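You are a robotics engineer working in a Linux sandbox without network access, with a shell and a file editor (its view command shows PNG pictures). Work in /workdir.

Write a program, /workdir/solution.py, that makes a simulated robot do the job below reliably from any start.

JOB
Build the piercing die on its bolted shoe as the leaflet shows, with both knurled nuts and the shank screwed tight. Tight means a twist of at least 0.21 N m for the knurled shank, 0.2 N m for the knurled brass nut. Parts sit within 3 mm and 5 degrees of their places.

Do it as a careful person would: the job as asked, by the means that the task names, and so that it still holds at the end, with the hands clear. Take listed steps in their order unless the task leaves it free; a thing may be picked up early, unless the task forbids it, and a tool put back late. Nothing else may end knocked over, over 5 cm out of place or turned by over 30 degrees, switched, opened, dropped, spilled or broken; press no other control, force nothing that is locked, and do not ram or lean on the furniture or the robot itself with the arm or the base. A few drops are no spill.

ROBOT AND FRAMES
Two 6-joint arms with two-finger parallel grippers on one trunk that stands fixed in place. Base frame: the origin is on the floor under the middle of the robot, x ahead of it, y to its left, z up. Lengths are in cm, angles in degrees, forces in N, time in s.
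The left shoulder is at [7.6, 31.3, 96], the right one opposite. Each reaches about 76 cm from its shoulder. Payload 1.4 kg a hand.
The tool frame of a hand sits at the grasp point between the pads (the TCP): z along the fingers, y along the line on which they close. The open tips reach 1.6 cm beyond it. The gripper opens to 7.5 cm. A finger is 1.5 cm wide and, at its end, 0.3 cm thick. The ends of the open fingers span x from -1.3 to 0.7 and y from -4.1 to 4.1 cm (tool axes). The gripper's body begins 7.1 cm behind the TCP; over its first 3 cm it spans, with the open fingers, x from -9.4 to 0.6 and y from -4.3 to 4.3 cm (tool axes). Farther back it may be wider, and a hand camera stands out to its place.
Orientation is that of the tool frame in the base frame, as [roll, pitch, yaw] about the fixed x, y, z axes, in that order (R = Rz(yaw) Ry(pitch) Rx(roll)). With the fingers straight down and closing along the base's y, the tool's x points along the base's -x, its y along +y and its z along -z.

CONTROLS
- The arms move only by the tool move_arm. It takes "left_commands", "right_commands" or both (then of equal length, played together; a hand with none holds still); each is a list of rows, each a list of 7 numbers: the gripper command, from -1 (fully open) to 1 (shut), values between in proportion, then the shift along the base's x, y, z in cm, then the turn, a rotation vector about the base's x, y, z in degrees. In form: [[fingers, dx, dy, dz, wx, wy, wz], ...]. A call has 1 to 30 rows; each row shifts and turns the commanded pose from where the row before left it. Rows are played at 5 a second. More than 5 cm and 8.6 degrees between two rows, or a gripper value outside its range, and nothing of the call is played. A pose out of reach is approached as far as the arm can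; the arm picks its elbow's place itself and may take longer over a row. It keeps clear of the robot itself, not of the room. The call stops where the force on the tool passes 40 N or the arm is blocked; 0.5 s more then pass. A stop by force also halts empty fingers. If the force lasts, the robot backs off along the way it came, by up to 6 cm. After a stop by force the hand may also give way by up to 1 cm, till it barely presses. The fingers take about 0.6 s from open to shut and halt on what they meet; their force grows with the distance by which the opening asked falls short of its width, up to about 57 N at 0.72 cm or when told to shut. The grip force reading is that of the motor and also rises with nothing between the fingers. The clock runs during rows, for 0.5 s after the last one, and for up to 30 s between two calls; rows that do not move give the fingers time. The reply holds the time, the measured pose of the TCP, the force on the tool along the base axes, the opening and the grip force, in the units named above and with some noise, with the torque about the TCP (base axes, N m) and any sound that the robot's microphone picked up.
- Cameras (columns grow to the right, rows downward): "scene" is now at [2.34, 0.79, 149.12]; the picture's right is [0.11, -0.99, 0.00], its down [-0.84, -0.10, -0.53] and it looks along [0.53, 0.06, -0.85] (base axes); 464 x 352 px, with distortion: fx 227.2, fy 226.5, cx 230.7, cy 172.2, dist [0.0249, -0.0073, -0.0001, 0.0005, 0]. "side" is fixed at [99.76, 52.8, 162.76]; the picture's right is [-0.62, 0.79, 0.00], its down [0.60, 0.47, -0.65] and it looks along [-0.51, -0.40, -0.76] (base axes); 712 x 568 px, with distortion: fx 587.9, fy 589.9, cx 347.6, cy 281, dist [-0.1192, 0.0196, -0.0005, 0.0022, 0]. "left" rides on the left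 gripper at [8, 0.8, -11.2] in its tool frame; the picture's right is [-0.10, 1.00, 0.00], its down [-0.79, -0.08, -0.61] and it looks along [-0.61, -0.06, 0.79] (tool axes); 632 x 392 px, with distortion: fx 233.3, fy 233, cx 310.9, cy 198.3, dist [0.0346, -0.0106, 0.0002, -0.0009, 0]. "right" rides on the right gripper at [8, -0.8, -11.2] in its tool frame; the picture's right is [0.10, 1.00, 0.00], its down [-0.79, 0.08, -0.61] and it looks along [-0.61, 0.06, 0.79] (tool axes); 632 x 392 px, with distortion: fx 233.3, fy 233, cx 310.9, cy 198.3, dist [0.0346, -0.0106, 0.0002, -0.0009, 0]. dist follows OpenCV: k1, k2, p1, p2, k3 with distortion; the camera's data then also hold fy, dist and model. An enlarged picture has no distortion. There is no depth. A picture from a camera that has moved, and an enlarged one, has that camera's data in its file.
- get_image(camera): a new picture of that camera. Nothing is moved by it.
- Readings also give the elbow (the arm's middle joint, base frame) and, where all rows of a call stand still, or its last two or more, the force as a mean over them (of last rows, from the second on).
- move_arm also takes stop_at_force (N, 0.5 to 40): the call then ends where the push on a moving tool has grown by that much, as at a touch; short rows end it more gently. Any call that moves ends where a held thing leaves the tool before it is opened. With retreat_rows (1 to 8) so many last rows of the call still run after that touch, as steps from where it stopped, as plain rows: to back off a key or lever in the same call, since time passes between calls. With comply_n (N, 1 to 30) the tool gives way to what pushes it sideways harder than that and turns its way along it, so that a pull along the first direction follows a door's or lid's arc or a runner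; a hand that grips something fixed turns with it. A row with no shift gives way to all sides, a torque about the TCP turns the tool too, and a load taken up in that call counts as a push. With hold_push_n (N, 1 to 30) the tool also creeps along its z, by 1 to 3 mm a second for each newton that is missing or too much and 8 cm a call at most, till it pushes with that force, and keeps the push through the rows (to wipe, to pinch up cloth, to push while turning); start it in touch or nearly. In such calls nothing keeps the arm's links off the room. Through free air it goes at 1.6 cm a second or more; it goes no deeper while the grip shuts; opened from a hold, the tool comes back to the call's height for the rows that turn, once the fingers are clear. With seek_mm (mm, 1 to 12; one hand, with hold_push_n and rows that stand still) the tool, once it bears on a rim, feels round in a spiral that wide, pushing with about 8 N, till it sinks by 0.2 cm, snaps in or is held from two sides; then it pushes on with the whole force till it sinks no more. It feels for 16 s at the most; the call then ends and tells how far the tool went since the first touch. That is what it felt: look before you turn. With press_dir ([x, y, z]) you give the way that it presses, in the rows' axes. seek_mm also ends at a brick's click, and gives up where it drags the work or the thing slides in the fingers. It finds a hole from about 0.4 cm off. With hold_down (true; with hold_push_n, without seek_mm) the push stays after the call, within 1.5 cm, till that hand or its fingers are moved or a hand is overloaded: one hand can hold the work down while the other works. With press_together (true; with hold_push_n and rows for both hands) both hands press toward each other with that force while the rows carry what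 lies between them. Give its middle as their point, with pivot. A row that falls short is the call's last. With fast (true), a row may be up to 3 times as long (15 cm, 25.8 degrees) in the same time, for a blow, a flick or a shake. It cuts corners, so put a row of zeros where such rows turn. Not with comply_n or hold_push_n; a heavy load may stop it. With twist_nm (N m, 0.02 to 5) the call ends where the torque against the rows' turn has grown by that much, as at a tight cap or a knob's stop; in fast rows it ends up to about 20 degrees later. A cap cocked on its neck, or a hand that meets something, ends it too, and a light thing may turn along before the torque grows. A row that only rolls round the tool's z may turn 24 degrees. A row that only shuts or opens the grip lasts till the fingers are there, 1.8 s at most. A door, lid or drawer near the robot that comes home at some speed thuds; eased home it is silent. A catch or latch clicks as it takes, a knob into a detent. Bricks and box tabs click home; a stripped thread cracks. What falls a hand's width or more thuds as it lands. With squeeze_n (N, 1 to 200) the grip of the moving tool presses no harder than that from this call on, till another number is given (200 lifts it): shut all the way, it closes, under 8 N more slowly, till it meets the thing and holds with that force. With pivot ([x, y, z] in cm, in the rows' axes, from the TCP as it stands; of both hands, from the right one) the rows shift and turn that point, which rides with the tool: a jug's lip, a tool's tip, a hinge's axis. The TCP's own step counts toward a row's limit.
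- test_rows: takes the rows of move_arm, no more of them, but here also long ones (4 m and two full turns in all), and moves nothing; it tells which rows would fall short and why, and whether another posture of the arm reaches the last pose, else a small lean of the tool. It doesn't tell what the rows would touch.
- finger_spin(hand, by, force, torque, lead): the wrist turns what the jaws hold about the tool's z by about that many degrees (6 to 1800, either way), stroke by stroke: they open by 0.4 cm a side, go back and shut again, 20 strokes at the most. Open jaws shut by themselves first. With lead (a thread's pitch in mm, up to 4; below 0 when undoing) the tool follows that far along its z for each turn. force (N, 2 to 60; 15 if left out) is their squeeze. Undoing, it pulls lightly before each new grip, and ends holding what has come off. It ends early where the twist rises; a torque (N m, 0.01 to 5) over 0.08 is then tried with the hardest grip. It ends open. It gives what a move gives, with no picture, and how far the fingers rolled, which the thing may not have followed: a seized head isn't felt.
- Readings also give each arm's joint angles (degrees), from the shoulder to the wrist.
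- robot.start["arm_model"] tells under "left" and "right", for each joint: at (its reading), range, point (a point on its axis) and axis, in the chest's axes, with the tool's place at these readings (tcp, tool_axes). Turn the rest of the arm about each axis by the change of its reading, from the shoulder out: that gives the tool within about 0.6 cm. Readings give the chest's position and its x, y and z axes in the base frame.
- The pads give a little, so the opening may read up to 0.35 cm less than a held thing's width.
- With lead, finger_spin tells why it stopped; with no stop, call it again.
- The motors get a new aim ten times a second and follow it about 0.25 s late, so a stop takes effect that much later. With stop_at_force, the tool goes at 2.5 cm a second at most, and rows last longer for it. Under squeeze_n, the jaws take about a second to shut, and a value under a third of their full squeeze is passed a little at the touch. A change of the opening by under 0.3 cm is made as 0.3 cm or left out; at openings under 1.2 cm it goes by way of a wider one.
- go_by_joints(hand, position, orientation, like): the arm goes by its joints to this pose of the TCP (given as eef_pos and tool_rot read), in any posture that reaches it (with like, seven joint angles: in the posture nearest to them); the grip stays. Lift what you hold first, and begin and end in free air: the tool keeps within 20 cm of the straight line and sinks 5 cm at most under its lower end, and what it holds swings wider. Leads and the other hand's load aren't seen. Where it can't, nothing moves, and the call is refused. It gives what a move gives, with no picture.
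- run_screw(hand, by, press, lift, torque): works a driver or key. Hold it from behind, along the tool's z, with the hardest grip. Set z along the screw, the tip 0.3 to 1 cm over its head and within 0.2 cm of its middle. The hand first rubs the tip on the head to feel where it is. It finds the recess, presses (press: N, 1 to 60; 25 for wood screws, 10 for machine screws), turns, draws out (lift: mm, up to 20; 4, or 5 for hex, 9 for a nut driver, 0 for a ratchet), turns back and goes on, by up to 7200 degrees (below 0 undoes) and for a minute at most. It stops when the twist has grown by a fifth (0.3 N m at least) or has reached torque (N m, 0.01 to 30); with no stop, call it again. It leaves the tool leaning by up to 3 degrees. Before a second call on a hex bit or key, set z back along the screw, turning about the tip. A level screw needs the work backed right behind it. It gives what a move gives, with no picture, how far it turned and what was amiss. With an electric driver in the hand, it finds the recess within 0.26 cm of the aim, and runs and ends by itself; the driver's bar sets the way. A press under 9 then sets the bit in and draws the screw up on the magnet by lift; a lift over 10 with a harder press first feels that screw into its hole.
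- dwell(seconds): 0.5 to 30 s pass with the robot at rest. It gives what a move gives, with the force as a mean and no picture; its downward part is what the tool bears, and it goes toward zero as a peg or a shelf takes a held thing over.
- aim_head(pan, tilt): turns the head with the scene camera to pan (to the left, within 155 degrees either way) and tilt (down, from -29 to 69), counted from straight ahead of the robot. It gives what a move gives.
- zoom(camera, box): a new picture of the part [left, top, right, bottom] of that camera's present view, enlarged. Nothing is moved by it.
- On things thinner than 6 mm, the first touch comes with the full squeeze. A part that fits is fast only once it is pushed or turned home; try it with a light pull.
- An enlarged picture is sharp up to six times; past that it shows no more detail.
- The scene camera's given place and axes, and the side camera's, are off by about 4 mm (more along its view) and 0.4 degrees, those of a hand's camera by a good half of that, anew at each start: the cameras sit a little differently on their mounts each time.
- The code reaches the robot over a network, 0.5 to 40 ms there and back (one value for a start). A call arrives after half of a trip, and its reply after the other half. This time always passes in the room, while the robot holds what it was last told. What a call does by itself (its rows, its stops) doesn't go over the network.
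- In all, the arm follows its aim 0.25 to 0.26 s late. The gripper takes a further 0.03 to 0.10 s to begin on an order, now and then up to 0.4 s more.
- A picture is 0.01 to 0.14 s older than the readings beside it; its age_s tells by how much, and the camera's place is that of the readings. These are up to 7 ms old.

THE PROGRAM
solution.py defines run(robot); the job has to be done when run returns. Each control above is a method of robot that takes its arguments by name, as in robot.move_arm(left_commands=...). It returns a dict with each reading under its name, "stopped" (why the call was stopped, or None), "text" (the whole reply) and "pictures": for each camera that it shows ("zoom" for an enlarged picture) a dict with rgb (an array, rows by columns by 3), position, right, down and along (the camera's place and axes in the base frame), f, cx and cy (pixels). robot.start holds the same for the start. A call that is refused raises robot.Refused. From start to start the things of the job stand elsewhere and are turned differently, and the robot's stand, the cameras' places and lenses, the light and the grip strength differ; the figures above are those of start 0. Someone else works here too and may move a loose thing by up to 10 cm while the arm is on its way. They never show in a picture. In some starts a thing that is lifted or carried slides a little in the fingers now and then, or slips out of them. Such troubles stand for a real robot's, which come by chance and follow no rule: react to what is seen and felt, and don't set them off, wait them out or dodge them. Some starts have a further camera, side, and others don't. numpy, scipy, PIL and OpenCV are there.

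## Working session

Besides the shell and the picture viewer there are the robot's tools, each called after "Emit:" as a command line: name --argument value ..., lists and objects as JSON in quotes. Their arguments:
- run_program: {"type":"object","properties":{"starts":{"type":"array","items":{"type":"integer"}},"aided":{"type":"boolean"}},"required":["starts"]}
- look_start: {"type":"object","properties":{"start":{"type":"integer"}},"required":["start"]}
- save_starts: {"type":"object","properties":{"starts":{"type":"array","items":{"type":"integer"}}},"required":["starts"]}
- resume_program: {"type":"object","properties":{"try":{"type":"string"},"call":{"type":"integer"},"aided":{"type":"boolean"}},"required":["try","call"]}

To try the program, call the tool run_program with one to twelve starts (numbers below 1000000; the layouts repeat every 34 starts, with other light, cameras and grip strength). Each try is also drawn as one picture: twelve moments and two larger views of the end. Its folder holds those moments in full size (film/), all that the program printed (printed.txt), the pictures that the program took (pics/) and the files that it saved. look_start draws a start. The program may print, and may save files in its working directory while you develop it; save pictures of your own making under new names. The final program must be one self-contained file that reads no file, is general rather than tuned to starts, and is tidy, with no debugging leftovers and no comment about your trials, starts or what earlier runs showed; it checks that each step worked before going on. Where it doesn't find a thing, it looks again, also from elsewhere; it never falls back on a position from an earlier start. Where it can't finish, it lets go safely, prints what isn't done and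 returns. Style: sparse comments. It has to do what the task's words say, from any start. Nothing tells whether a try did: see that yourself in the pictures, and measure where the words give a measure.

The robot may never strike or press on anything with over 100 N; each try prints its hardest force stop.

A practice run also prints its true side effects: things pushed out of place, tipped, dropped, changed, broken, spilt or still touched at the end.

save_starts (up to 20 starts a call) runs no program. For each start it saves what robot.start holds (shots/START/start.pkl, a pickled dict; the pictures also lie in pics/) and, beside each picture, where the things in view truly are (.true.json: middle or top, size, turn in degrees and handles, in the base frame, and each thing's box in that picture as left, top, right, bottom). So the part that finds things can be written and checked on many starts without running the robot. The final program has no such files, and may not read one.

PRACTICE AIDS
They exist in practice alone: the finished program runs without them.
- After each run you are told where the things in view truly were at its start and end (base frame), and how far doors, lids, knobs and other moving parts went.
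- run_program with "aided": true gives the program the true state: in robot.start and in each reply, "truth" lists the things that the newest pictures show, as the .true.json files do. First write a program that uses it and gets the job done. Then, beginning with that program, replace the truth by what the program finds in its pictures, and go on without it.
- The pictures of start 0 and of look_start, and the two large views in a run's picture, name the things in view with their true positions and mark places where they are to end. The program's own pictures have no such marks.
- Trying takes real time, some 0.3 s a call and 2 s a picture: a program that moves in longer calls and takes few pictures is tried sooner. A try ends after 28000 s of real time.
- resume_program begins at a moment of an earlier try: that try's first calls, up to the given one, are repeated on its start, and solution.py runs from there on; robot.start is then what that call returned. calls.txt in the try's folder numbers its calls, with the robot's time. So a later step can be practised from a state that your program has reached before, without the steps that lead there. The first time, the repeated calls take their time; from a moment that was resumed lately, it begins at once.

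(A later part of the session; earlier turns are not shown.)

```bash
cd /workdir && cat src/h_job.py
```

```text
PATIENCE = 3000


class Job(Bench):
    """The handling of the parts."""

    # ------------------------------------------------------------ taking and setting down

    def widest_opening(self, body, pose):
        """The opening that leaves the fingers the most room, both to a part and to the things around it."""
        room, width = self.room(body), body.shape.grip.width
        return max(np.minimum(width + np.array([3, 2, 1.2, .8]), WIDEST),
                   key=lambda w: min((w - width) / 2, np.r_[-1, MARGINS][room.clearance(pose[None], w)[0]]) + .01 * w * (w < width + 1.3))

    def take(self, body, carry):
        """Grips and lifts a part, unless it turns out to lie otherwise than was planned."""
        arm, shape, goal = carry.arm, body.shape, carry.start @ carry.grasp
        opening = max(self.widest_opening(body, goal), shape.grip.width + 1.2)
        cloud, sink = hand_cloud(WIDEST)
        close = min(body.points()[:, 2].max() - apply(goal, TIP * Z)[2] + .9, 2.4)
        above = max(-(self.room().gap(apply(goal, cloud)) - sink).min() + 2.5, close + 1.5)
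        self.hover(arm, goal, above, WIDEST)
        arm.set_opening(opening)
        for height in [above] + [4.5] * int(above > 7.5) + [close] * 3:
            if height < above:
                arm.glide(shifted(goal, height * Z), 2.5)
            way = goal - arm.pose
            change = self.look_at(arm, body, .6 if height == above else .1)
            if change is None:
                return False
            goal = change @ goal
            if height == close and norm((goal - arm.pose - way)[:3, 3]) < .35:
                break
        R, spare, spin = level_axes(goal), (opening - shape.grip.width) / 2, 3 if shape.round else 1.5
        arm.trim(shifted(goal, close * Z), strictness((.3, .25 * spare, .6), (1.5, 2, spin), R), TIP * Z, 2)
        arm.glide(goal, .8, touching=True)
        arm.trim(goal, strictness((.2, .15, .12), (1.5, 2, spin), R), TIP * Z, 3)
        note('  before grip', difference(goal, arm.pose, TIP * Z))  # dev
        if norm(difference(goal, arm.pose, TIP * Z)[:3]) > .7:
            self.withdraw(arm, body)
            raise Trouble(f'the fingers did not get around the {body.name}')
        arm.work_fingers(0)
        note('  gripped', arm.opening, arm.reply[arm.name + '_grasp_force'], difference(goal, arm.pose, TIP * Z))  # dev
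        if not -.45 < arm.opening - shape.grip.width < .25:
            self.withdraw(arm, body, opening)
            raise Trouble(f'the fingers missed the {body.name}')
        found = inv(arm.pose) @ goal @ inv(carry.grasp)
        pads = apply(inv(found), Z) * (shape in (BLOCK, STRIPPER), 0, 1)
        across = found[:3, 1] if shape in (BLOCK, STRIPPER) else np.cross(found[:3, 2], np.cross(Y, found[:3, 2]))
        squared = nudged(found, np.r_[0, 0, 0, turn_of(swing(across * np.sign(across[1]), Y))], apply(found, pads))
        arm.held, arm.in_hand = body, shifted(squared, -Y * apply(squared, pads)[1])
        self.loose.remove(body)
        arm.bear(shape.weight)
        if not arm.glide(shifted(arm.pose, 3.2 * Z), 1.2, touching=shape in (PILLAR, PUNCH)):
            raise Trouble(f'the {body.name} could not be lifted')
        return True

    def let_go(self, arm):
        body = arm.held
        arm.bear(0.0)
        arm.held = None
        self.withdraw(arm, body, self.widest_opening(body, arm.pose))

    def withdraw(self, arm, body, opening=None):
        level = arm.pose[2, 3] + max(body.points()[:, 2].max() - apply(arm.pose, TIP * Z)[2] + 1.2, 2)
        for _ in range(2):
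            if arm.pose[2, 3] < level - .7:
                arm.follow(arm.sweep([arm.q, lifted(arm, arm.q, arm.pose[2, 3] + 1.2), lifted(arm, arm.q, level)]), opening=opening)

    def set_down(self, arm, end):
        body = arm.held
        self.hover(arm, end @ inv(arm.in_hand), 3)
        with suppress(Trouble):
            self.look_in_hand(arm, arm.picture(body.points(200), 1.2), [arm.hand()])
        arm.in_hand = inv(arm.pose) @ body.pose
        goal = end @ inv(arm.in_hand)
        arm.glide(shifted(goal, .6 * Z))
        for depth in (.3, .8):
            arm.glide(shifted(goal, -depth * Z), .4, touching=True)
            note('  set down', difference(goal, arm.pose))  # dev
            if arm.pose[2, 3] - goal[2, 3] > .2 - depth:
                break
        place = body.middle
        self.let_go(arm)
        body.pose = end if is_lying(end) or not body.shape.round else flat(*end[:2, 3], TABLE)
        body.pose = shifted(body.pose, (place - apply(end, body.shape.middle)) * (1, 1, 0))
        self.loose.append(body)

    def put_away(self, arm):
        """Sets a held part down on an open place."""
        relays = relay_stations(self.room(), self.corners, [arm], arm.held, inv(arm.in_hand)[None], arm.held.shape.round)
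        cost, _, _, end = min((relay.choice() for relay in relays), key=lambda choice: choice[0], default=[np.inf] * 4)
        if np.isinf(cost):
            raise Trouble(f'there is no place to set the {arm.held.name} down')
        self.set_down(arm, end)

    def shove(self, body):
        """Pushes a part that cannot be taken to a better place."""
        plan = plan_shove(self.room(body), self.room(), self.corners, self.arms, body)
        if not plan:
            raise Trouble(f'the {body.name} is out of reach')
        arm, first, last = plan
        note('SHOVE', body.name, arm.name, first[:3, 3], last[:3, 3], first[:3, 2])  # dev
        self.hover(arm, first, 3, 0)
        for depth in (.6, 1.2):
            arm.glide(shifted(first, -depth * Z), .7, touching=True)
            if arm.pose[2, 3] - first[2, 3] > .25 - depth:
                break
        level = Z * np.clip(arm.pose[2, 3] - .2 - first[2, 3], -1, .2)
        arm.glide(shifted(last, level), .5, touching=True)
        arm.glide(shifted(arm.pose, unit(first[:3, 3] - last[:3, 3]) * .5 + 2.5 * Z))
        self.loose.remove(body)
        self.survey()

    # ------------------------------------------------------------ putting parts in

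    def mouth(self, seat, like):
        return self.guided(seat, seat.entry, like)

    def aim(self, arm, mouth, height, exact):
        """The pose from which a dip brings the held part into a mouth, and the weights for a miss of it."""
        shape, q = arm.held.shape, arm.joints_for(mouth @ inv(arm.in_hand))
        step, way = arm.shoulder_way(q, arm.in_hand[:3, 3])
        weights = strictness((exact, exact, .35), (1.2, 1.2, 8) if shape.round else (1.2, 1.2, np.degrees(exact / shape.radius) * 1.2))
        return arm.pose_at(q + height * step), weights @ (np.eye(6) - np.outer(way * (1, 1, 0, 1, 1, 1), np.eye(6)[2]))

    def enter(self, arm, seat, like):
        """Dips the held part at the mouth of its seat till it sinks in, aiming anew and then also nearer and farther."""
        exact, travel = .03 if seat.shape in (PIN, PUNCH) else .06, seat.entry - seat.z - seat.drop
        self.travel(arm, arm.joints_for(shifted(self.mouth(seat, like), (2.5 if seat.shape is HOLDER else 1.8) * Z) @ inv(arm.in_hand)))
        self.look_at_seat(arm, seat)
        arm.glide(self.aim(arm, self.mouth(seat, like), .9, exact)[0], 1)
        for attempt, beyond in enumerate((0, 0, .07, -.07, 0, .15, -.15, 0)):
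            for _ in range(3 if attempt or exact < .05 or seat.shape is SHANK else 1):
                self.look_at_seat(arm, seat)
                mouth, foot = shifted(self.mouth(seat, like), beyond * level_axes(arm.pose)[:, 0]), arm.in_hand[:3, 3]
                goal, weights = self.aim(arm, mouth, .75, exact)
                note('  hover', difference(goal, arm.pose, foot), '%.1f' % norm(weights @ difference(arm.pose, goal, foot)))  # dev
                if norm(weights @ difference(arm.pose, goal, foot)) < 1.3:
                    break
                arm.trim(goal, weights, foot, 5)
                note('  steered', difference(goal, arm.pose, foot), '%.1f' % norm(weights @ difference(arm.pose, goal, foot)))  # dev
            for depth in (.7, 1.3) if travel > .6 else (.8,):
                arm.dip(arm.held.position[2] - mouth[2, 3] + depth, foot)
                note('  dipped', difference(mouth, arm.held.pose))  # dev
                if travel > .6 and arm.held.position[2] - mouth[2, 3] < -.5:
                    return
            self.look_at_seat(arm, seat)
            miss = difference(self.mouth(seat, like), arm.held.pose)
            note('  probed', miss)  # dev
            if miss[2] < -min(.45, travel - .18) and norm(miss[:2]) < .25:
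                return
            arm.dip(miss[2] - .75, foot)
        raise Trouble(f'the {seat.shape.name} did not go in')

    def insert(self, arm, seat, like):
        """Brings the held part down to its seat, rocking it where it sticks, and lets it go."""
        body = arm.held
        self.enter(arm, seat, like)
        mouth = self.mouth(seat, like)
        home = shifted(mouth, (seat.z + seat.drop - seat.entry) * Z)
        for press, *rock in ((.1, 0, 0), (.8, 0, 0), (.5, 1.5, 0), (.5, 0, 1.5), (.5, -1.5, 0), (.5, 0, -1.5)):
            if body.position[2] - home[2, 3] > .3:
                pose = nudged(shifted(home, -press * Z), np.r_[0, 0, 0, rock, 0], mouth[:3, 3])
                arm.follow(arm.line(pose @ inv(arm.in_hand), .8, arm.in_hand[:3, 3]), touching=True)
                note('  lowered', difference(home, body.pose), arm.reply['stopped'] or '')  # dev
                if body.position[2] > max(mouth[2, 3] - .6, home[2, 3] + .6):
                    raise Trouble(f'the {body.name} stuck at the mouth of its seat')
        self.pending = body
        self.let_go(arm)

    def press(self, seat):
        """Presses the pending part down with the finger tips, where it stands highest."""
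        body, grip = self.pending, seat.shape.grip
        high_end = 0 if body.shape.round else np.clip(body.pose[2, 0] * 200, -1, 1) * min(.7 * body.shape.high[0], 5)
        home = shifted(self.guided(seat, seat.z, body.pose), body.pose[:3, 0] * high_end)
        grasps = np.array([upright_grasp(grip.face, tilt) for tilt in range(-10, 31, 5)])
        poses = frame(home[:3, 3]) @ hinge(2, heading(home[:3, 0]) + np.arange(0, 360, 15 if body.shape.round else 90))
        rise = body.position[2] - home[2, 3] + 1.5
        cost, k, g, pose = Station(self.room(body), self.arms, grasps, shifted(poses, .15 * Z), grip.straddle, rise).choice()
        note('  PRESS', cost)  # dev
        if np.isfinite(cost):
            arm, goal = self.arms[k], shifted(pose, -.15 * Z) @ grasps[g]
            self.hover(arm, goal, max(rise, seat.entry - seat.z - grip.face + 1.5), grip.straddle)
            self.measure(arm, seat, [rise - 1.5], .5)
            arm.trim(shifted(goal, (arm.pose[2, 3] - goal[2, 3]) * Z), strictness((.12, .12, .5), (2, 2, 5)), TIP * Z)
            arm.glide(shifted(goal, -1.2 * Z), .6, touching=True)
            note('  pressed', difference(goal, arm.pose, TIP * Z))  # dev
            self.withdraw(arm, body)
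            arm.work_fingers(max(grip.width + 1, 4))

    def screw(self, seat, height):
        """Turns the pending part down by its knurl with a light grip, and then with the hardest till the fingers slip."""
        body, knurl, place = self.pending, 2 * seat.shape.high[0], self.seat_pose(seat)[:3, 3]
        opening, room = knurl + 1.6, self.room(body)
        (_, run), arm = max(((stroke_poses(room, arm, place, opening), arm) for arm in self.arms), key=lambda o: o[0][0] - 6 * o[1].parked)
        if len(run) < 12:
            raise Trouble(f'the {body.name} cannot be turned')
        note('  SCREW', arm.name, len(run), 'tilt %.0f' % angle(run[0][:3, 2], -Z), 'elbow %.0f' % arm.joints_for(run)[:, 2].min())  # dev

        def poses():
            lifts = max(height + .1 - KNURL_TIP, 0) - .002 * np.arange(len(run))
            return np.array([shifted(T, (body.position - place) * (1, 1, 0) + lift * Z) for T, lift in zip(run, lifts)])

        self.hover(arm, poses()[0], body.shape.high[2] + .8, opening)
        self.measure(arm, seat, [height], .45)
        arm.glide(poses()[0])
        turns, heights, torques, firm = len(run) * STROKE_STEP / 360, [], [], False
        while len(heights) * turns < 16:
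            arm.trim(poses()[0], strictness((.3, .25, .2), (3, 3, 10), level_axes(run[0])), TIP * Z, 2)
            seen = self.measure(arm, seat, [height], .45)
            height = height if seen is None else seen
            heights.append(height)
            earlier = heights[:-int(2.5 / turns + 1)]
            stalled = bool(earlier) and height > earlier[-1] - .1
            if stalled and len(torques) > 16:
                self.withdraw(arm, body)
                if np.median(torques[-12:]) > .24:
                    return
                raise Trouble(f'the {body.name} does not run down its thread')
            firm, path = firm or stalled or height < .14, arm.joints_for(poses())
            step = 10 if firm else len(path)
            for k in range(0, len(path) - 4, step):
                torque = arm.twist(path[k:k + step + 1], None if k else 0 if firm else knurl - .25, not firm)
                note('  stroke', len(heights), k, 'firm' * int(firm), 'torque %.2f' % (-9 if torque is None else torque), arm.opening, arm.reply[arm.name + '_grasp_force'], arm.lag)  # dev
                if torque is None or arm.opening < knurl - .4:
                    break
                torques += [torque] * int(firm)
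                if sum(torque > .38 for torque in torques) > 1 or sum(torque > .32 for torque in torques) > 2:
                    return self.withdraw(arm, body, opening)
            arm.follow([*path[norm(path - arm.q).argmin():2:-6], path[0]], opening=opening, fast=not arm.adrift)
        self.withdraw(arm, body)
        raise Trouble(f'the {body.name} did not get tight')

    def overhang(self, face):
        """How far a face of the holder stands out from where it belongs."""
        holder = self.built[HOLDER_SEAT]
        return (apply(inv(self.seat_pose(HOLDER_SEAT, holder.pose)) @ holder.pose, face.mark) - face.mark) @ face.out

    def nudge(self, face):
        holder = self.built[HOLDER_SEAT]
        out, marks = holder.pose[:3, :3] @ face.out, np.vstack([holder.points(40), self.shoe.points(40)])
        plan = plan_nudge(self.room(), self.arms, apply(holder.pose, face.points), out, holder.position[2] + 1.4, marks)
        if not plan:
            return
        arm, start = plan
        note('  NUDGE', arm.name, out, start[:3, 3], 'tilt %.0f' % angle(start[:3, 2], -Z), 'elbow %.0f' % arm.joints_for(start)[2], 'x', start[:3, 0])  # dev
        self.hover(arm, start, 3, 0)
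        self.look_at_assembly(arm)
        push = .5
        arm.glide(start, 1)
        while self.overhang(face) > .05 and push < 3 and not arm.halted:
            push += max(self.overhang(face), .2)
            arm.glide(shifted(start, -push * out), .5, touching=True)
            self.look_at_assembly(arm)
            note('  nudged %.2f' % push, np.array([self.overhang(f) for f in FACES[::2]]), difference(start, arm.pose, TIP * Z))  # dev
        arm.glide(start, 1)
        arm.glide(shifted(start, 3 * Z))

    def centre_holder(self, tolerance, tries):
        """Pushes the holder back over the shoe, from where the pillars' play has let it go. Tells how far off it remains."""
        for attempt in range(tries + 1):
            self.inspect()
            face = max(FACES, key=self.overhang)
            note('  HOLDER off', np.array([self.overhang(f) for f in FACES[::2]]))  # dev
            if attempt == tries or self.overhang(face) < tolerance:
                return self.overhang(face)
            self.nudge(face)

    # ------------------------------------------------------------ the steps

    def choose(self, seat):
        """The part to take next on the way to filling a seat, and its carry, or None if it cannot be taken."""
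        options = []
        for body in [b for b in self.loose if b.shape is seat.shape]:
            for other in self.loose:
                if other.middle[2] > body.middle[2] and other is not body and body.distance(other.points() - .3 * Z).min() < -.1:
                    return other, plan_carry(self.room(other), self.corners, self.arms, other)
            room = self.room(body)
            options.append((body, plan_carry(room, self.corners, self.arms, body, partial(seat_station, room, self.arms, seat, self.seat_pose(seat)))))
        # A part that has fallen onto the assembly goes first.
        return min(options, key=lambda o: (self.shoe.distance(o[0].middle * (1, 1, 0) + Z * (TABLE + .5)) > 0, o[1].cost if o[1] else np.inf))

    def bring(self, seat):
        for _ in range(10):
            body, carry = self.choose(seat)
            if not carry:
                self.shove(body)
                continue
            note(body.name.upper(), seat.x, carry.arm.name, 'cost %.1f' % carry.cost, 'tilt %.0f' % heading((-carry.grasp[2, 2], carry.grasp[0, 2])), 'elbow %.0f/%.0f' % tuple(carry.arm.joints_for(T @ carry.grasp)[2] for T in (carry.start, carry.end)), body.position, body.axis, 'final' if carry.final else carry.end[:3, 3])  # dev
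            if self.take(body, carry):
                if carry.final:
                    return self.insert(carry.arm, seat, carry.end)
                self.set_down(carry.arm, carry.end)
        raise Trouble(f'the {seat.shape.name} could not be brought to its seat')

    def fit(self, seat):
        if seat.shape in self.missing() and not self.pending:
            self.look_around(seat.shape, self.mishap)
        if not self.pending and seat.shape in self.missing():
            self.pending = Body(seat.shape, self.seat_pose(seat))
        if not self.pending:
            if seat.shape is PUNCH and max(map(self.overhang, FACES)) > .17:
                self.centre_holder(.17, 2)
            self.bring(seat)
        height = self.check(seat)
        checkpoint(self)  # dev
        if seat.shape in THREADED and height < seat.drop + .3:
            self.screw(seat, height)
            height = self.check(seat)
        for limit in (.2, .25) * (seat.shape not in THREADED):
            # A punch lands on the stripper if the holder is off centre.
            if height > limit and seat.shape is PUNCH:
                self.centre_holder(.08, 2)
                height = self.check(seat)
            if height > limit:
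                self.press(seat)
                height = self.check(seat)
        if height > .33:
            if seat.shape not in THREADED or height > seat.drop:
                self.loose.append(self.pending)
                self.pending = None
            raise Trouble(f'the {seat.shape.name} stands {10 * height:.0f} mm high')
        self.built[seat], self.pending = self.pending, None

    def finish(self):
        if self.centre_holder(.13, 5) > .2:
            raise Trouble('the holder stands off centre')
        self.finished = True

    def free_hands(self):
        for arm in self.arms:
            if arm.held:
                self.put_away(arm)
            elif arm.opening > .25 and arm.reply[arm.name + '_grasp_force'] > 5:
                arm.work_fingers(arm.opening + 1.4)
            self.park(arm)

    def persist(self, step):
        """Does a step; after a mishap it frees the hands, looks anew and comes from another side."""
        self.mishap = self.shoe.position
        for attempt in range(10):
            if max(arm.reply['t'] for arm in self.arms) > PATIENCE:
                raise Trouble('the job has taken too long')
            self.favour = turn(Z * 140 * attempt) @ X * (attempt > 1)
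            try:
                if attempt:
                    self.free_hands()
                    self.survey()
                return step()
            except Exception as trouble:
                print(f'Trying again: {trouble}')
                note('TROUBLE', '' if isinstance(trouble, Trouble) else traceback.format_exc())  # dev
                self.mishap = next((arm.pose[:3, 3] for arm in self.arms if not arm.parked), self.mishap)
        raise Trouble('a step failed ten times')

    def build(self):
        for seat in SEATS:
            if seat not in self.built:  # dev
                self.persist(partial(self.fit, seat))  # dev
            checkpoint(self)  # dev
            continue  # dev
            self.persist(partial(self.fit, seat))
        self.persist(self.finish)


def run(robot):
    job = Job(robot)
    try:
        job.prepare()
        job.build()
    except Exception as trouble:
        print(f'Stopped: {trouble}')
    for _ in range(3):
        with suppress(Exception):
            job.free_hands()
    undone = [seat.shape.name for seat in SEATS if seat not in job.built] + ['centring of the holder'] * (not job.finished)
    print('Not done: ' + ', '.join(undone) if undone else 'The die is built, with both nuts and the shank tight.')
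```

```bash
cd /workdir && cat src/g_job.py
```

```text
# ---------------------------------------------------------------- the job

def strictness(along, about, R=np.eye(3)):
    """Weights for a miss of pose, from what may be left along (cm) and about (degrees) the axes R."""
    return np.kron(np.eye(2), R.T) / np.r_[along, about][:, None]


def level_axes(pose):
    """Level axes whose y is the line on which the fingers close."""
    return turn(Z * (heading(pose[:3, 1]) - 90))


class Bench:
    """What is known to be on the table, and the ways of finding out."""

    def __init__(self, robot):
        self.robot = robot
        self.arms = [Arm(robot, 'left'), Arm(robot, 'right')]
        self.shoe = self.corners = None
        # A pending part is on its seat, but not yet known to be home. Ghosts are finds that a closer look refuted.
        self.fixtures, self.loose, self.built, self.pending, self.ghosts = [], [], {}, None, []
        self.favour, self.mishap, self.finished = np.zeros(3), None, False

    @property
    def assembly(self):
        return [self.shoe, *self.built.values()]

    def things(self, without=None):
        return [b for b in [*self.assembly, self.pending, *self.fixtures, *self.loose] if b and b is not without]

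    def room(self, without=None):
        return Room(self.things(without), self.favour)

    def near(self, body, distance=14):
        return [b for b in self.things(body) if norm(b.middle - body.middle) < b.shape.radius + distance]

    def missing(self):
        wanted = [seat.shape for seat in SEATS if seat not in self.built]
        for body in filter(None, [*self.loose, self.pending]):
            wanted.remove(body.shape)
        return wanted

    def seat_pose(self, seat, like=None):
        pose = self.shoe.pose @ frame((seat.x, 0, seat.z))
        return pose if like is None else min(equivalents(seat.shape, pose), key=lambda T: abs(T - like).sum())

    def guided(self, seat, z, like):
        """The pose of a part that its guide holds at a level over the shoe's foot, turned like the given pose."""
        afloat = seat.shape in AFLOAT and HOLDER_SEAT in self.built
        guides = [b for b in self.assembly if b.shape is (HOLDER if afloat else seat.guide)]
        if not seat.shape.round and len(guides) == 2:
            a, b = (apply(g.pose, (0, 0, z + TABLE - g.position[2])) for g in guides)
            place, yaw = (a + b) / 2, heading(a - b)
        else:
            place = apply(self.shoe.pose, (seat.x, 0, z))
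            guide = min(guides, key=lambda g: norm(g.position - place))
            if guide is not self.shoe:
                own = next(s for s, body in self.built.items() if body is guide)
                place = apply(guide.pose @ inv(self.seat_pose(own, guide.pose)), place)
            yaw = heading(guide.pose[:3, 0])
        turned = heading(like[:3, 0])
        return flat(*place[:2], TABLE + z, turned if seat.shape.round else turned + wrap(yaw - turned, 180))

    # ------------------------------------------------------------ getting about

    def travel(self, arm, goal, opening=None):
        for other in self.arms:
            if other is not arm and not self.park(other):
                raise Trouble('the other arm is in the way')
        room, widest = self.room(), max(arm.opening, opening or 0)
        for _ in range(2):
            corners = route(room, arm, goal, widest)
            if opening is not None:
                if room.clearance(arm.pose[None], widest)[0] < 5:
                    arm.follow(arm.sweep(corners[:2]))
                    corners = [arm.q, *corners[2:]]
                arm.set_opening(opening)
            if arm.follow(arm.sweep(corners)) or abs(arm.q - goal).max() < 3:
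                return
            if arm.reply['stopped']:
                break
        raise Trouble('the arm was stopped on its way')

    def hover(self, arm, pose, height, opening=None):
        self.travel(arm, lifted(arm, arm.joints_for(pose), pose[2, 3] + height), opening)

    def park(self, arm):
        for _ in range(3):
            if not arm.parked:
                arm.follow(arm.sweep(route(self.room(), arm, arm.home, arm.opening)))
        return arm.parked

    # ------------------------------------------------------------ looking over the table

    def prepare(self):
        for arm in self.arms:
            self.park(arm)
            arm.find_fingers()
            note('mount', arm.mount[:3, 3])  # dev
        for pan, tilt in ((0, 57), (10, 52), (-10, 61)):
            overview = take_overview(self.robot, pan, tilt)
            self.corners, leaflet = overview.corners, overview.leaflet()
            known = [leaflet] if leaflet else []
            known += find_parts(overview, known, [SHOE, RACK] + [seat.shape for seat in SEATS])
            trace('survey', overview, known)  # dev
            self.fixtures = [b for b in known if b.shape in (LEAFLET, RACK)]
            self.loose = [b for b in known if b.shape.grip]
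            self.shoe = next((Body(SHOE, b.pose) for b in known if b.shape is SHOE), None)
            if self.shoe and not self.missing():
                break
        if not self.shoe:
            raise Trouble('the shoe was not found')
        self.loose += find_parts(overview, self.things(), self.missing(), True)
        # Views of the shoe tell how each arm's readings err.
        for arm in self.arms:
            for joints in viewpoints(self.room(), arm, self.shoe.middle, (24, 28, 32)):
                with suppress(Trouble):
                    self.travel(arm, joints, WIDEST)
                    self.look_at_assembly(arm, 4)

    def survey(self):
        """Looks over the table again, for what has moved or fallen."""
        for arm in self.arms:
            self.park(arm)
        overview = take_overview(self.robot)
        self.loose = [body for body in self.loose if overview.confirms(body, self.near(body))]
        note('survey for', [s.name for s in self.missing()])  # dev
        self.loose += find_parts(overview, self.things(), self.missing(), True, self.ghosts)
        trace('survey', overview, self.things())  # dev

    def look_around(self, shape, first):
        """Seeks a part with the hands' cameras, outward from a place."""
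        grid = [np.array([x, y, TABLE]) for x in (32, 47, 62) for y in self.shoe.position[1] + np.arange(-48, 49, 24)]
        for place in [first * (1, 1, 0) + TABLE * Z] + sorted(grid, key=lambda p: norm(p - first)):
            arm = min(self.arms, key=lambda arm: norm(place - base_of(arm.side)))
            for joints in viewpoints(self.room(), arm, place, (34, 40), 14)[1:2]:
                self.travel(arm, joints, WIDEST)
                view = arm.picture(place[None], 10)
                hand = arm.hand(view)
                if lock_on(view, [Body(b.shape, b.pose) for b in self.things() if b.shape is not LEAFLET], [hand], hand) < .4:
                    hand.move_to(arm.pose)
                overview = Overview([view])
                overview.keep_to(self.corners)
                self.loose += find_parts(overview, self.things(), [s for s in self.missing() if s is shape], True)
                trace('around', view, self.things())  # dev
            if shape not in self.missing():
                return

    # ------------------------------------------------------------ looking closely

    def fit_loose(self, arm, view, body, pose, stray):
        """Fits a loose part from a pose, and the hand with it. Returns how well, the part's pose and the hand."""
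        trial, lying = Body(body.shape, pose), is_lying(pose)
        perched = trial.points(300)[:, 2].min() > TABLE + .25
        lean = 1.5 if body.shape in (PILLAR, PUNCH) and not lying else 3 if perched and lying else .7 if perched else .2
        spin = 0 if body.shape.round and not lying else 1 + 10 * stray
        trial.loosen(leeway((stray, stray, .04 + .3 * stray * (perched and lying)), (lean, lean, spin)))
        view.pose = arm.pose @ arm.mount
        hand = arm.hand(view)
        others = [hand, *self.near(body)]
        score = lock_on(view, [trial], others, hand)
        refine([view], [trial], others, (2, 1.5), hand)
        note('  look %s %.2f' % (body.name, score), 'body', offset(trial), 'hand', offset(hand))  # dev
        trace('look', view, [trial], *others)  # dev
        return score, trial.pose, hand

    def look_at(self, arm, body, stray):
        """Finds a loose part in a new picture. Returns how it has to be moved, or None if it lies otherwise than was planned."""
        view, start = arm.picture(body.points(200), .8 + 3 * stray), body.pose
        fits = [self.fit_loose(arm, view, body, start, stray)]
        if fits[0][0] < .65:
            view.pose = arm.pose @ arm.mount
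            levels = {TABLE, round(body.points(300)[:, 2].min(), 1)}
            rests = [shifted(rest, (*(body.middle - apply(rest, body.shape.middle))[:2], z))
                     for rests in rests_of(body.shape, True) for rest in rests for z in levels]
            fits += [self.fit_loose(arm, view, body, pose, .2) for pose in likeliest(view, body.shape, rests, 6)]
        score, pose, hand = max(fits, key=lambda fit: fit[0] + .08 * (fit is fits[0]))
        if score < .45:
            self.loose.remove(body)
            self.ghosts.append(body)
            raise Trouble(f'the {body.name} is not where it was')
        arm.learn(hand)
        body.pose = pose
        change = difference(start, pose, body.shape.middle)
        return pose @ inv(start) if norm(change[:3]) < 1.5 and norm(change[3:]) < 15 else None

    def look_in_hand(self, arm, view, others):
        held = arm.held
        pivot, R = apply(inv(held.pose), arm.pose[:3, 3] + arm.pose[:3, 2]), level_axes(arm.pose)
        fits, start = [], held.pose
        for slip in (1, 3, 7):
            held.pose = start
            spin = 0 if held.shape.round and not is_lying(start) else slip * (1.5 if held.shape is HOLDER else .7)
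            held.loosen(leeway((.12 * slip, .06, .12 * slip), (.7, 1.2 * slip, spin), R), pivot)
            fits.append((lock_on(view, [held], others) - .01 * slip, held.pose))
            if fits[-1][0] > .7:
                break
        score, held.pose = max(fits, key=lambda fit: fit[0])
        held.expected = held.expected if len(fits) == 1 else held.pose
        if score < .42:
            trace('lost', view, [held], *others)  # dev
            held.pose = start
            raise Trouble(f'the {held.name} was not seen in the hand')
        return score

    def loosen_assembly(self, poses):
        for body, pose in zip(self.assembly, poses):
            body.pose = pose
        for seat, body in self.built.items():
            shape, afloat = body.shape, body.shape in AFLOAT and HOLDER_SEAT in self.built
            stray, lean, spin = {PILLAR: (.05, .2 if afloat else 1.2, 0), SPRING: (.1, 1.2, 0), HOLDER: (.18, .2, 1.5)}.get(
                shape, (.05, .2, 0 if shape.round else .4))
            body.loosen(leeway((stray, stray, .02), (lean, lean, spin)), 1.2 * Z)
            body.expected = self.guided(seat, seat.z, body.pose) if shape.round and shape is not SPRING else self.seat_pose(seat, body.pose)
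            body.pose = body.expected if afloat else body.pose
            body.riders = [b for b in self.assembly if shape is HOLDER and b.shape in AFLOAT]

    def locate_hand(self, arm, views, others):
        """Fits the hand against the assembly; if need be with more leeway, and from scattered starts."""
        hand, before, tried = arm.hand(*views), [body.pose for body in self.assembly], []
        narrow, scatter = hand.give, np.random.default_rng(0).normal(size=(14, 6)) * np.repeat([1, 2], 3)
        for widening, start in [(0, np.zeros(6)), (1, np.zeros(6)), *((9, start) for start in scatter)]:
            self.loosen_assembly(before)
            hand.give = narrow + widening * leeway(.4, .8)
            hand.move_to(nudged(arm.pose, start, arm.pose[:3, 3]))
            score = lock_on(views[-1], self.assembly, [hand, *others], hand) - .008 * widening
            if score > .6:
                return hand
            note('  poor lock %.2f' % score, offset(hand))  # dev
            if not widening: trace('poor', views[-1], self.assembly, hand, *others)  # dev
            tried.append((score, hand.give, hand.pose, [body.pose for body in self.assembly]))
        score, hand.give, pose, poses = max(tried, key=lambda fit: fit[0])
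        self.loosen_assembly(poses if score > .42 else before)
        hand.move_to(pose if score > .42 else arm.pose)
        if score <= .42:
            raise Trouble('the assembly was not recognised')
        return hand

    def look_at_seat(self, arm, seat):
        """Fits the held part and the hand against the assembly."""
        held = arm.held
        P = held.points(300)
        mouth = apply(self.shoe.pose, (seat.x, 0, seat.entry))
        views = [arm.picture(np.vstack([P, mouth]), .6)] if held.shape.round else []
        around = self.shoe.points(400)
        views.append(arm.picture(np.vstack([P, around[norm((around - mouth)[:, :2]) < (7 if held.shape.round else 12)]]), .8))
        own = self.look_in_hand(arm, views[0], [arm.hand(), *self.assembly])
        hand = self.locate_hand(arm, views, [held])
        refine(views, [held, *self.assembly], [hand], (4, 3, 2, 1.5), hand)
        note('  seat look %.2f %.2f %.2f' % (own, agreement(views[0], [held], [hand, *self.assembly]), agreement(views[-1], self.assembly, [hand, held])), 'held', offset(held), 'hand', offset(hand))  # dev
        for view in views: trace('seat', view, [held, *self.assembly], hand)  # dev
        arm.in_hand = inv(hand.pose) @ held.pose
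        arm.learn(hand)

    def look_at_assembly(self, arm, margin=.8):
        view = arm.picture(np.vstack([body.points(200) for body in self.assembly if body.shape in (SHOE, HOLDER)]), margin)
        others = [self.pending] if self.pending else []
        hand = self.locate_hand(arm, [view], others)
        refine([view], self.assembly, [hand, *others], (3, 2, 1.5), hand)
        trace('assembly', view, self.assembly, hand, *others)  # dev
        note('  assembly look', arm.name, '%.2f' % agreement(view, self.assembly, [hand, *others]), 'hand', offset(hand))  # dev
        arm.learn(hand)

    def inspect(self):
        """Looks at the whole assembly, from the robot's side and as steeply as an arm can."""
        middle, room = self.shoe.middle + 5 * Z, self.room()

        def drawback(stand):
            arm, pose = stand[0], stand[0].pose_at(stand[1])
            return angle(middle - apply(pose, EYE), -Z) + 30 * abs(pose[:3, 0] @ self.shoe.pose[:3, 0]) + 12 * arm.parked

        stands = [(arm, joints) for arm in self.arms for far in (23, 26, 29) for joints in viewpoints(room, arm, middle, [far])]
        if not stands:
            raise Trouble('the assembly cannot be looked at')
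        arm, joints = min(stands, key=drawback)
        self.travel(arm, joints, 0)
        self.look_at_assembly(arm)

    def measure(self, arm, seat, heights, enough):
        """How far above its seat the pending part is, sought about some heights; None if it is not seen there."""
        body, start, fits = self.pending, self.pending.pose, []
        home, around = self.guided(seat, seat.z, start), self.shoe.points(400)
        P = apply(home, body.shape.skin[:200])
        view = arm.picture(np.vstack([P, P + max(heights) * Z, around[norm((around - body.position)[:, :2]) < 5]]), .8)
        body.pose = shifted(home, heights[0] * Z)
        hand = self.locate_hand(arm, [view], [body])
        home = self.guided(seat, seat.z, start)
        for height in heights:
            body.pose = shifted(home, height * Z)
            body.loosen(leeway((.06, .06, .4), (1, 1, 0 if body.shape.round else .5)))
            score = lock_on(view, [body], [hand, *self.assembly])
            miss = difference(home, body.pose, body.shape.middle)
            fits.append((score * (miss[2] > -.3 and norm(miss[:2]) < .3), body.pose, body.expected))
            if fits[-1][0] > .8:
                break
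        score, body.pose, body.expected = max(fits, key=lambda fit: fit[0])
        refine([view], [body, *self.assembly], [hand], (3, 2, 1.5), hand)
        note('  check %s %.2f' % (body.name, score), difference(home, body.pose), 'hand', offset(hand))  # dev
        trace('check', view, [body, *self.assembly], hand)  # dev
        arm.learn(hand)
        if score < enough:
            body.pose = start
            return None
        rim = P if not body.shape.round else apply(home, np.zeros((1, 3)))
        return (apply(body.pose @ inv(home), rim) - rim)[:, 2].max()

    def check(self, seat):
        """How far above its seat the pending part is. Looks from other sides if need be."""
        place = self.seat_pose(seat)[:3, 3]
        heights = [0, *np.arange(min(self.pending.position[2] - place[2], seat.entry - seat.z), .3, -1.5), seat.entry - seat.z - .3]
        stands = [(arm, None) for arm in self.arms if norm(arm.pose[:2, 3] - place[:2]) < 8]
        arm = min(self.arms, key=lambda arm: norm(place - base_of(arm.side)))
        stands += [(arm, joints) for joints in viewpoints(self.room(), arm, self.pending.middle, (20, 24, 28), 30)]
        for arm, joints in stands:
            if joints is not None:
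                self.travel(arm, joints, WIDEST)
            with suppress(Trouble):
                height = self.measure(arm, seat, heights, .55)
                if height is not None:
                    return height
        self.pending = None
        raise Trouble(f'the {seat.shape.name} is not at its seat')
```

```bash
cd /workdir && python3 tools/build.py x_try && for s in 10 3; do timeout 250 python3 tools/fake.py $s 2>&1 | tail -5; done; cat src/x_try.py; cat src/dev_main.py
```

```text
2365 lines
10 t 813 pics 215 calls 628
3 t 915 pics 231 calls 689


_run = run
PATIENCE = 1900


def run(robot):
    robot = Counted(robot)
    job = resumed(robot)
    if not job:
        return _run(robot)
    try:
        job.build()
        job.free_hands()
    except Exception:
        traceback.print_exc(file=sys.stdout)


import os, sys, pickle, time, traceback
sys.stdout = open('log.txt', 'w', buffering=1)
np.set_printoptions(precision=2, suppress=True, linewidth=200)
DEV = dict(calls=0, t=0.0, n=0, pics=0)
SH = {s.name: s for s in (SHOE, RACK, LEAFLET, BLOCK, STRIPPER, HOLDER, BUTTON, PIN, SPACER, NUT, PILLAR, SPRING, BUSH, PUNCH, DISC, SHANK)}
os.makedirs('tr', exist_ok=True)
START = int(os.getcwd().split('start')[-1].split('_')[0])


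def note(*a):
    print('%d %.0f' % (DEV['calls'], DEV['t']), *a)


def trace(tag, view, bodies, *others):
    im = view.rgb.copy()
    for b in bodies:
        P, _ = outline(view, b, [*bodies, *others], 5)
        for u, v in view.project(apply(b.pose, P)) if len(P) else []:
            im[int(round(v)), int(round(u))] = (255, 0, 255)
    name = 'tr/%04d_%s' % (DEV['calls'], tag)
    while os.path.exists(name + '.jpg'): name += '_'
    cv2.imwrite(name + '.jpg', im[..., ::-1], [cv2.IMWRITE_JPEG_QUALITY, 92])
    pack = lambda b: (b.name, b.pose, b.give, b.expected, b.pivot, b.shape.solids[0].half * 2 if b.name == 'hand' else 0)
    pickle.dump(dict(png=cv2.imencode('.webp', view.rgb, [cv2.IMWRITE_WEBP_QUALITY, 97])[1], f=view.f, centre=view.centre, pose=view.pose,
                     bodies=[pack(b) for b in bodies], others=[pack(b) for b in others]), open(name + '.pkl', 'wb'))


class Counted:
    Refused = None

    def __init__(self, robot):
        self.robot, self.start, self.Refused = robot, robot.start, robot.Refused

    def __getattr__(self, name):
        def call(**kw):
            t0 = time.time()
            r = getattr(self.robot, name)(**kw)
            DEV.setdefault('real', {}).setdefault(name, []).append(time.time() - t0)
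            DEV['calls'] += 1
            DEV['t'] = r.get('t', DEV['t'])
            if 't' in r:
                pickle.dump((name, kw, {k: v for k, v in r.items() if k not in ('pictures', 'arm_model')}), open('moves.pkl', 'ab'))
                DEV['last'] = {k: v for k, v in r.items() if k != 'pictures'}
            if r.get('stopped') or 'out of reach' in r.get('text', '') or 'sound' in r.get('text', '').lower() or 'hear' in r.get('text', '').lower():
                note('   >>', name, r.get('stopped'), '|', ' / '.join(l for l in r['text'].split('\n') if not l.startswith(('left_', 'right_', 'chest', 'head', 't:')))[:500])
            return r
        return call


def checkpoint(job):
    import io
    class P(pickle.Pickler):
        def persistent_id(self, o):
            if isinstance(o, Shape) and o.name in SH: return ('shape', o.name)
            if isinstance(o, Seat): return ('seat', SEATS.index(o))
            if isinstance(o, Counted): return ('robot', '')
            if isinstance(o, type) and globals().get(o.__name__) is o and o.__module__ == Job.__module__: return ('class', o.__name__)
    os.makedirs('state', exist_ok=True)
    P(open('state/%d.pkl' % DEV['calls'], 'wb')).dump((job, dict(DEV)))
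    note('checkpoint', {k: (len(v), round(sum(v))) for k, v in DEV.get('real', {}).items()}, 'cpu %.0f' % time.process_time())


def resumed(robot):
    if robot.start['t'] < .01:
        return None
    class U(pickle.Unpickler):
        def persistent_load(self, p):
            return {'shape': SH.get, 'seat': lambda k: SEATS[k], 'robot': lambda k: robot, 'class': globals().get}[p[0]](p[1])
    job, dev = U(open(open('/workdir/resume.txt').read().strip(), 'rb')).load()
    DEV.update(dev)
    for arm in job.arms:
        note('resumed', robot.start['t'], dev['t'], robot.start.get(arm.name + '_eef_pos'), dev['last'][arm.name + '_eef_pos'])
    return job
```

```bash
cd /workdir && cat src/e_arm.py
```

```text
# ---------------------------------------------------------------- the arms

# Joints: azimuth, shoulder, elbow, wrist pitch, wrist yaw, roll.
LIMITS = np.array([[-140, -84, 22, -86, -86, -116], [140, 114, 171, 86, 86, 116]], float)
OVERRUN = np.array([4, 2, 6, 1.5, 1.5, 1.5])
PLAY = np.array([.28, 1.15, .42, .45, .5, .42])
LASH = np.array([.16, 0, 0, 0, .09, .05])
FLEX = np.array([.05, .07, .02, 0, 0, 0])
SCATTER = np.array([.08, .2, .25, .15, .12, .12])
BIAS = .35
# The robot's own solution for a pose is vague along this way of the joints, the more the straighter the elbow.
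VAGUE = np.array([0, .06, .11, .07, 0, 0])
STIFFNESS = np.array([80, 80, 80, 10, 10, 10])
DOWN = frame(R=np.diag([-1., 1, -1]))
TOOL = frame((-4.4, 0, -16.63)) @ DOWN
UPPER, FORE = 26.4, np.array([24.5, 0, 6])
WIDEST, TIP = 7.5, 1.6
FINGER_RIMS = Shape('fingers', [Lines([[(x, side * (WIDEST / 2 + y), z) for x, y, z in line] for side in (1, -1) for line in (
    ((.65, .353, 1.1), (.65, .719, -1)), ((.65, .973, -1.7), (.65, 2.014, -4.2)), ((-1.6, .031, .5), (-4.35, .221, -2.5)))])])


class Trouble(Exception):
    """A step did not work out."""


def base_of(side):
    return np.array([6., 30 * side, 96])


def forward(side, q):
    a, s, e, w, v, r = np.moveaxis(q, -1, 0)
    return (frame(base_of(side)) @ hinge(2, a) @ frame(2 * X) @ hinge(1, s) @ frame(UPPER * Z) @ hinge(1, e - 90)
            @ frame(FORE) @ hinge(1, w - 90) @ frame(-7.4 * Z) @ hinge(0, v) @ hinge(2, r) @ TOOL)


def inverse(side, T):
    """Joint angles for tool poses; the elbow is straight for those out of reach."""
    W = T @ inv(TOOL)
    x, y, z = np.moveaxis(W[..., :3, 3] - base_of(side), -1, 0)
    a = np.arctan2(y, x)
    M = hinge(2, -np.degrees(a)) @ W
    pitch = np.arctan2(M[..., 0, 2], M[..., 2, 2])
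    x, z, fore = np.hypot(x, y) - 2 + 7.4 * np.sin(pitch), z + 7.4 * np.cos(pitch), norm(FORE)
    bend = np.arccos(np.clip((x * x + z * z - UPPER ** 2 - fore ** 2) / (2 * UPPER * fore), -1, 1))
    s = np.arctan2(x, z) - np.arctan2(fore * np.sin(bend), UPPER + fore * np.cos(bend))
    e = bend + np.arctan2(FORE[2], FORE[0])
    return np.degrees(np.stack([a, s, e, pitch - s - e + np.pi, -np.arcsin(np.clip(M[..., 1, 2], -1, 1)),
                                np.arctan2(M[..., 1, 0], M[..., 1, 1])], -1))


def slack(q):
    return np.minimum(q - LIMITS[0], LIMITS[1] - q).min(-1)


def jacobian(side, q, point=np.zeros(3)):
    T = forward(side, q + .01 * np.eye(7, 6))
    return np.array([difference(T[6], moved, point) for moved in T[:6]]).T / .01


def eased(rows):
    """Shares of a way after each of about so many rows, starting and ending gently."""
    steps = np.ones(int(np.ceil(rows)) + (rows > 1))
    steps[[0, -1]] = .5
    return np.cumsum(steps) / steps.sum()


def hand_shape(opening):
    return Shape('hand', [Finger(1, opening), Finger(-1, opening), Slab(10.4, max(8.8, opening + 6), -8.8, -6.1, x=-4.4)])


class Arm:
    """One arm, with estimates of its joints' play, of how its readings err, and of the pose of what it holds."""

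    def __init__(self, robot, name):
        self.robot, self.name, self.side = robot, name, 1 if name == 'left' else -1
        self.home = np.array([82. * self.side, 0, 100, 80, 0, 0])
        # The error: offsets of the six joints, a shift of the base, and a shift and turn that hold only nearby.
        self.error = np.zeros(15)
        self.nearby = leeway(.35, .45)
        self.doubt = block_diag(np.eye(6) * 1.5 ** 2, np.diag([1, 1, .1]), self.nearby)
        self.held = self.in_hand = self.q = self.command = self.lag = None
        self.fingers, self.load, self.gears = -1.0, 0.0, np.zeros(6)
        # A joint comes to rest at its command plus its bias and sag, short by its play.
        # The doubt is about the commanded pose (a shift, and a turn in the tool's axes), the bias and the play.
        self.bias, self.play = np.zeros(6), PLAY.copy()
        self.joint_doubt = block_diag(leeway(.1, .3), np.eye(6) * BIAS ** 2, np.diag(.15 * PLAY) ** 2)
        self.read(robot.start)
        self.lens = View(robot.start['pictures'][name])
        self.lens.pose = self.mount = inv(forward(self.side, self.motors)) @ self.lens.pose

    def read(self, reply):
        R = Rotation.from_euler('xyz', reply[self.name + '_tool_rot'], degrees=True).as_matrix()
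        self.motors = inverse(self.side, frame(reply[self.name + '_eef_pos'], R))
        self.halted = self.command is not None and bool(reply['stopped'] or 'out of reach' in reply['text'])
        if self.halted or self.command is None:
            self.command = self.motors
            self.joint_doubt[:6, :6] += leeway(.5, 2) * self.halted
        self.gears = np.clip(self.gears, self.motors - LASH, self.motors + LASH)
        q = self.gears - FLEX * np.clip(self.command - self.motors, -5, 5)
        if self.q is not None:
            moved = difference(forward(self.side, self.q), forward(self.side, q))
            keep = np.r_[np.ones(9), np.full(6, np.exp(-norm(moved[:3]) / 60 - norm(moved[3:]) / 150))]
            self.error *= keep
            self.doubt *= np.outer(keep, keep)
            self.doubt[9:, 9:] += self.nearby * (1 - keep[-1] ** 2)
        self.q, self.opening, self.reply = q, reply[self.name + '_gripper_width'], reply
        self.bring_along()

    def bring_along(self):
        if self.held:
            self.held.pose = self.pose @ self.in_hand

    def pose_at(self, q):
        T = forward(self.side, q + self.error[:6])
        T[..., :3, 3] += self.error[6:9] + self.error[9:12]
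        T[..., :3, :3] = turn(self.error[12:]) @ T[..., :3, :3]
        return T

    def joints_for(self, T):
        T = shifted(T, -self.error[6:9] - self.error[9:12])
        T[..., :3, :3] = turn(-self.error[12:]) @ T[..., :3, :3]
        return inverse(self.side, T) - self.error[:6]

    @property
    def pose(self):
        return self.pose_at(self.q)

    @property
    def adrift(self):
        return np.trace(self.joint_doubt[3:6, 3:6]) > 3

    @property
    def parked(self):
        return abs(self.q - self.home).max() < 8

    # ------------------------------------------------------------ seeing

    def error_map(self):
        return np.c_[jacobian(self.side, self.q + self.error[:6]), np.eye(6, 3), np.eye(6)]

    def hand(self, *views):
        """The hand as a body that a fit may move, and with it its views and what it holds."""
        H = self.error_map()
        hand = Body(hand_shape(self.opening), self.pose, [*views, *filter(None, [self.held])])
        return hand.loosen(H @ self.doubt @ H.T + leeway(.05, .1), np.zeros(3))

    def learn(self, hand):
        gain = self.doubt @ self.error_map().T @ np.linalg.inv(hand.give)
        self.error += gain @ offset(hand)
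        self.doubt -= gain @ (hand.give - hand.spread) @ gain.T
        self.error[9:] += difference(self.pose, hand.pose)
        self.bring_along()

    def picture(self, points, margin):
        """An enlarged view that takes in some points and a margin (cm) around them."""
        points = apply(inv(self.pose), points)
        uv, pad = self.lens.project(points), margin * self.lens.f / norm(points - self.lens.eye)[:, None]
        low, high = (np.clip(v, 0, self.lens.size) for v in ((uv - pad).min(0), (uv + pad).max(0)))
        size = self.lens.size * np.clip(((high - low) / self.lens.size).max(), 1 / 6, .9)
        corner = np.clip((low + high - size) / 2, 0, self.lens.size - size)
        view = View(self.robot.zoom(camera=self.name, box=np.r_[corner, corner + size].round(1).tolist())['pictures']['zoom'])
        view.pose = self.pose @ self.mount
        return view

    def find_fingers(self):
        """Measures where the camera sits, from the outline of the open fingers."""
        view = self.picture(apply(self.pose, FINGER_RIMS.solids[0].lines.reshape(-1, 3)), .6)
        fingers = Body(FINGER_RIMS, self.pose).loosen(leeway(.25, 0))
        if lock_on(view, [fingers]) < .55:
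            return False
        refine([view], [fingers], (), (2, 1.5))
        self.lens.pose = self.mount = shifted(self.mount, -apply(inv(self.pose), fingers.position))
        return True

    # ------------------------------------------------------------ moving

    def rows_to(self, command, fast=False):
        command = np.clip(command, LIMITS[0] - OVERRUN, LIMITS[1] + OVERRUN)
        d, self.command = difference(forward(self.side, self.command), forward(self.side, command)), command
        parts = int(max(norm(d[:3]) / 4.9, norm(d[3:]) / 8.5) / (3 if fast else 1)) + 1
        return [[self.fingers, *(d / parts).tolist()]] * parts

    def send(self, rows, fast=False):
        for k in range(0, len(rows), 30):
            self.read(self.robot.move_arm(**{self.name + '_commands': rows[k:k + 30]}, fast=fast))
            if self.held and self.opening < .25:
                name, self.held, self.load = self.held.name, None, 0.0
                raise Trouble(f'the {name} slipped out of the fingers')
            if self.halted:
                return False
        return True

    def sag(self, q):
        if not self.load:
            return np.zeros(6)
        rise = jacobian(self.side, q, apply(self.in_hand, self.held.shape.centre))[2] / 100
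        return -np.degrees(np.degrees(rise) * self.load / STIFFNESS)

    def follow(self, path, touching=False, opening=None, fast=False):
        """Leads the joints along a path, each aimed ahead by its play, after the fingers if an opening is given."""
        rows, start, last, way = [], self.q, self.q, np.zeros(6)
        rest = before = self.motors
        if opening is not None:
            rows = self.finger_rows(opening)
        for q in path:
            going = abs(q - last) > .3 * SCATTER
            way, last = np.where(going, np.sign(q - last), way), np.where(going, q, last)
            lead = self.play * way - self.bias - self.sag(q)
            self.gears = np.where(going, q + FLEX * lead, self.gears)
            rest = np.where(going, self.gears + LASH * way, rest)
            rows += self.rows_to(rest + lead, fast)
        self.gears = self.gears - 2 * LASH * way * (abs(last - start) > 1)
        expected = self.command - lead
        if not self.send(rows, fast):
            return False
        crept = np.sign(self.motors - before) * (way == 0) * (abs(self.motors - before) > 1.2 * SCATTER)
        self.lag = expected - self.play * crept - self.motors
        self.fade_bias(min(.02 + .01 * abs(self.q - start).max(), .3))
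        if not touching and not fast and (way + crept).any():
            self.learn_play(way + crept)
        note('      move', way.astype(int), 'lag', self.lag, 'bias', self.bias, 'play', self.play, 'e %.0f' % self.q[2], 'shift', getattr(self, 'shifts', ''), crept.astype(int) if crept.any() else '')  # dev
        return True

    def fade_bias(self, drift):
        keep = np.repeat([1, np.sqrt(1 - (drift / BIAS) ** 2), 1], 6)
        self.bias *= keep[6]
        self.joint_doubt *= np.outer(keep, keep)
        self.joint_doubt[6:12, 6:12] += np.eye(6) * drift ** 2

    def learn_play(self, way):
        """Corrects the commanded pose, the bias and the play by the lag of the joints that have moved."""
        T, moved = forward(self.side, self.command), way != 0
        shift = np.linalg.lstsq(jacobian(self.side, self.motors + self.lag / 2), block_diag(np.eye(3), T[:3, :3]), rcond=None)[0]
        H, lag = np.c_[shift, np.eye(6), -np.diag(way)][moved], self.lag[moved]
        P = self.joint_doubt + block_diag(leeway(.02, .05), np.zeros((6, 6)), np.diag(.01 * PLAY * moved) ** 2)
        scatter = np.diag(np.hypot(SCATTER, VAGUE / np.sin(np.radians(max(self.q[2], 20) - 14) / 2))[moved]) ** 2
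        surprise = lag @ np.linalg.solve(H @ P @ H.T + scatter, lag) / len(lag)
        gain = P @ H.T @ np.linalg.inv(H @ P @ H.T + scatter * max(surprise / 3, 1))
        change, self.joint_doubt = -gain @ lag, P - gain @ H @ P
        self.command = inverse(self.side, shifted(T, change[:3]) @ frame(R=turn(change[3:6])))
        self.bias, self.play = self.bias + change[6:12], np.clip(self.play + change[12:], .4 * PLAY, 2 * PLAY)
        self.shifts = getattr(self, 'shifts', 0) + change[:6]  # dev

    def bear(self, load):
        before = self.sag(self.q)
        self.load = load
        self.joint_doubt[6:12, 6:12] += np.diag(.3 * (self.sag(self.q) - before)) ** 2

    def sweep(self, corners):
        """The path along straight lines in joint space."""
        path = []
        for a, b in zip(corners, corners[1:]):
            T = forward(self.side, np.linspace(a, b, 5))
            steps = np.array([difference(A, B) for A, B in zip(T, T[1:])])
            rows = 4 * max(norm(steps[:, :3]).max() / 4.3, norm(steps[:, 3:]).max() / 7.6)
            path += list(a + np.outer(eased(rows), b - a)) if rows > .01 else []
        return path or [corners[-1]]

    def line(self, goal, pace, point=np.zeros(3)):
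        """The path that takes a point of the tool straight to where it is in the goal pose."""
        d, pivot = difference(self.pose, goal, point), apply(self.pose, point)
        shares = eased(max(norm(d[:3]) / pace, norm(d[3:]) / 7, .5))
        path = self.joints_for(np.array([nudged(self.pose, d * share, pivot) for share in shares]))
        if slack(path[-1]) < -3.5:
            raise Trouble('out of reach')
        return path

    def glide(self, goal, pace=1.5, touching=False):
        return self.follow(self.line(goal, pace), touching)

    def trim(self, goal, weights, point=np.zeros(3), tries=3):
        """Corrects the pose with those joints that promise the least weighted miss, till that miss is below one."""
        for _ in range(tries):
            miss = weights @ difference(self.pose, goal, point)
            if norm(miss) < 1:
                break
            J = weights @ jacobian(self.side, self.q + self.error[:6], point)
            plans = []
            for code in range(64):
                used = J * (code >> np.arange(6) & 1)
                step = np.linalg.solve(used.T @ used + .05 * np.eye(6), used.T @ miss)
                plans.append((norm(miss - used @ step) ** 2 + .6 * np.sum((used * SCATTER) ** 2), code, step))
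            _, code, step = min(plans)
            if not code:
                break
            if not self.follow(self.sweep([self.q, self.q + step])):
                return False
        return True

    def shoulder_way(self, q, point):
        """How the shoulder turns, and how the pose changes at a point of the tool, for each cm that this point rises by it."""
        way = jacobian(self.side, q + self.error[:6], point)[:, 1]
        return np.eye(6)[1] / way[2], way / way[2]

    def dip(self, depth, point, touching=True):
        """Lowers a point of the tool by the shoulder alone, whose arc does not stray as a straight way does."""
        step = -depth * self.shoulder_way(self.q, point)[0]
        return self.follow(self.q + np.outer(eased(abs(depth) / .5), step), touching)

    def set_opening(self, opening):
        """The opening that the next move brings about."""
        self.fingers = float(np.clip(1 - 2 * opening / WIDEST, -1, 1))

    def finger_rows(self, opening):
        """Rows that take any strain off the joints, so that they do not creep, and then set the fingers."""
        rows = self.rows_to(self.motors - self.bias - self.sag(self.q))
        self.set_opening(opening)
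        return rows + [[self.fingers] + [0.] * 6]

    def work_fingers(self, opening):
        self.send(self.finger_rows(opening))

    def twist(self, path, opening, fast):
        """Follows a clockwise path. Tells the torque (N m) that the roll joint's lag shows at its end, or None if it was stopped."""
        if self.follow([*path[2:-2:5 if fast else 2], path[-1]], True, opening, fast):
            return -np.radians(self.lag[5]) * STIFFNESS[5]
```

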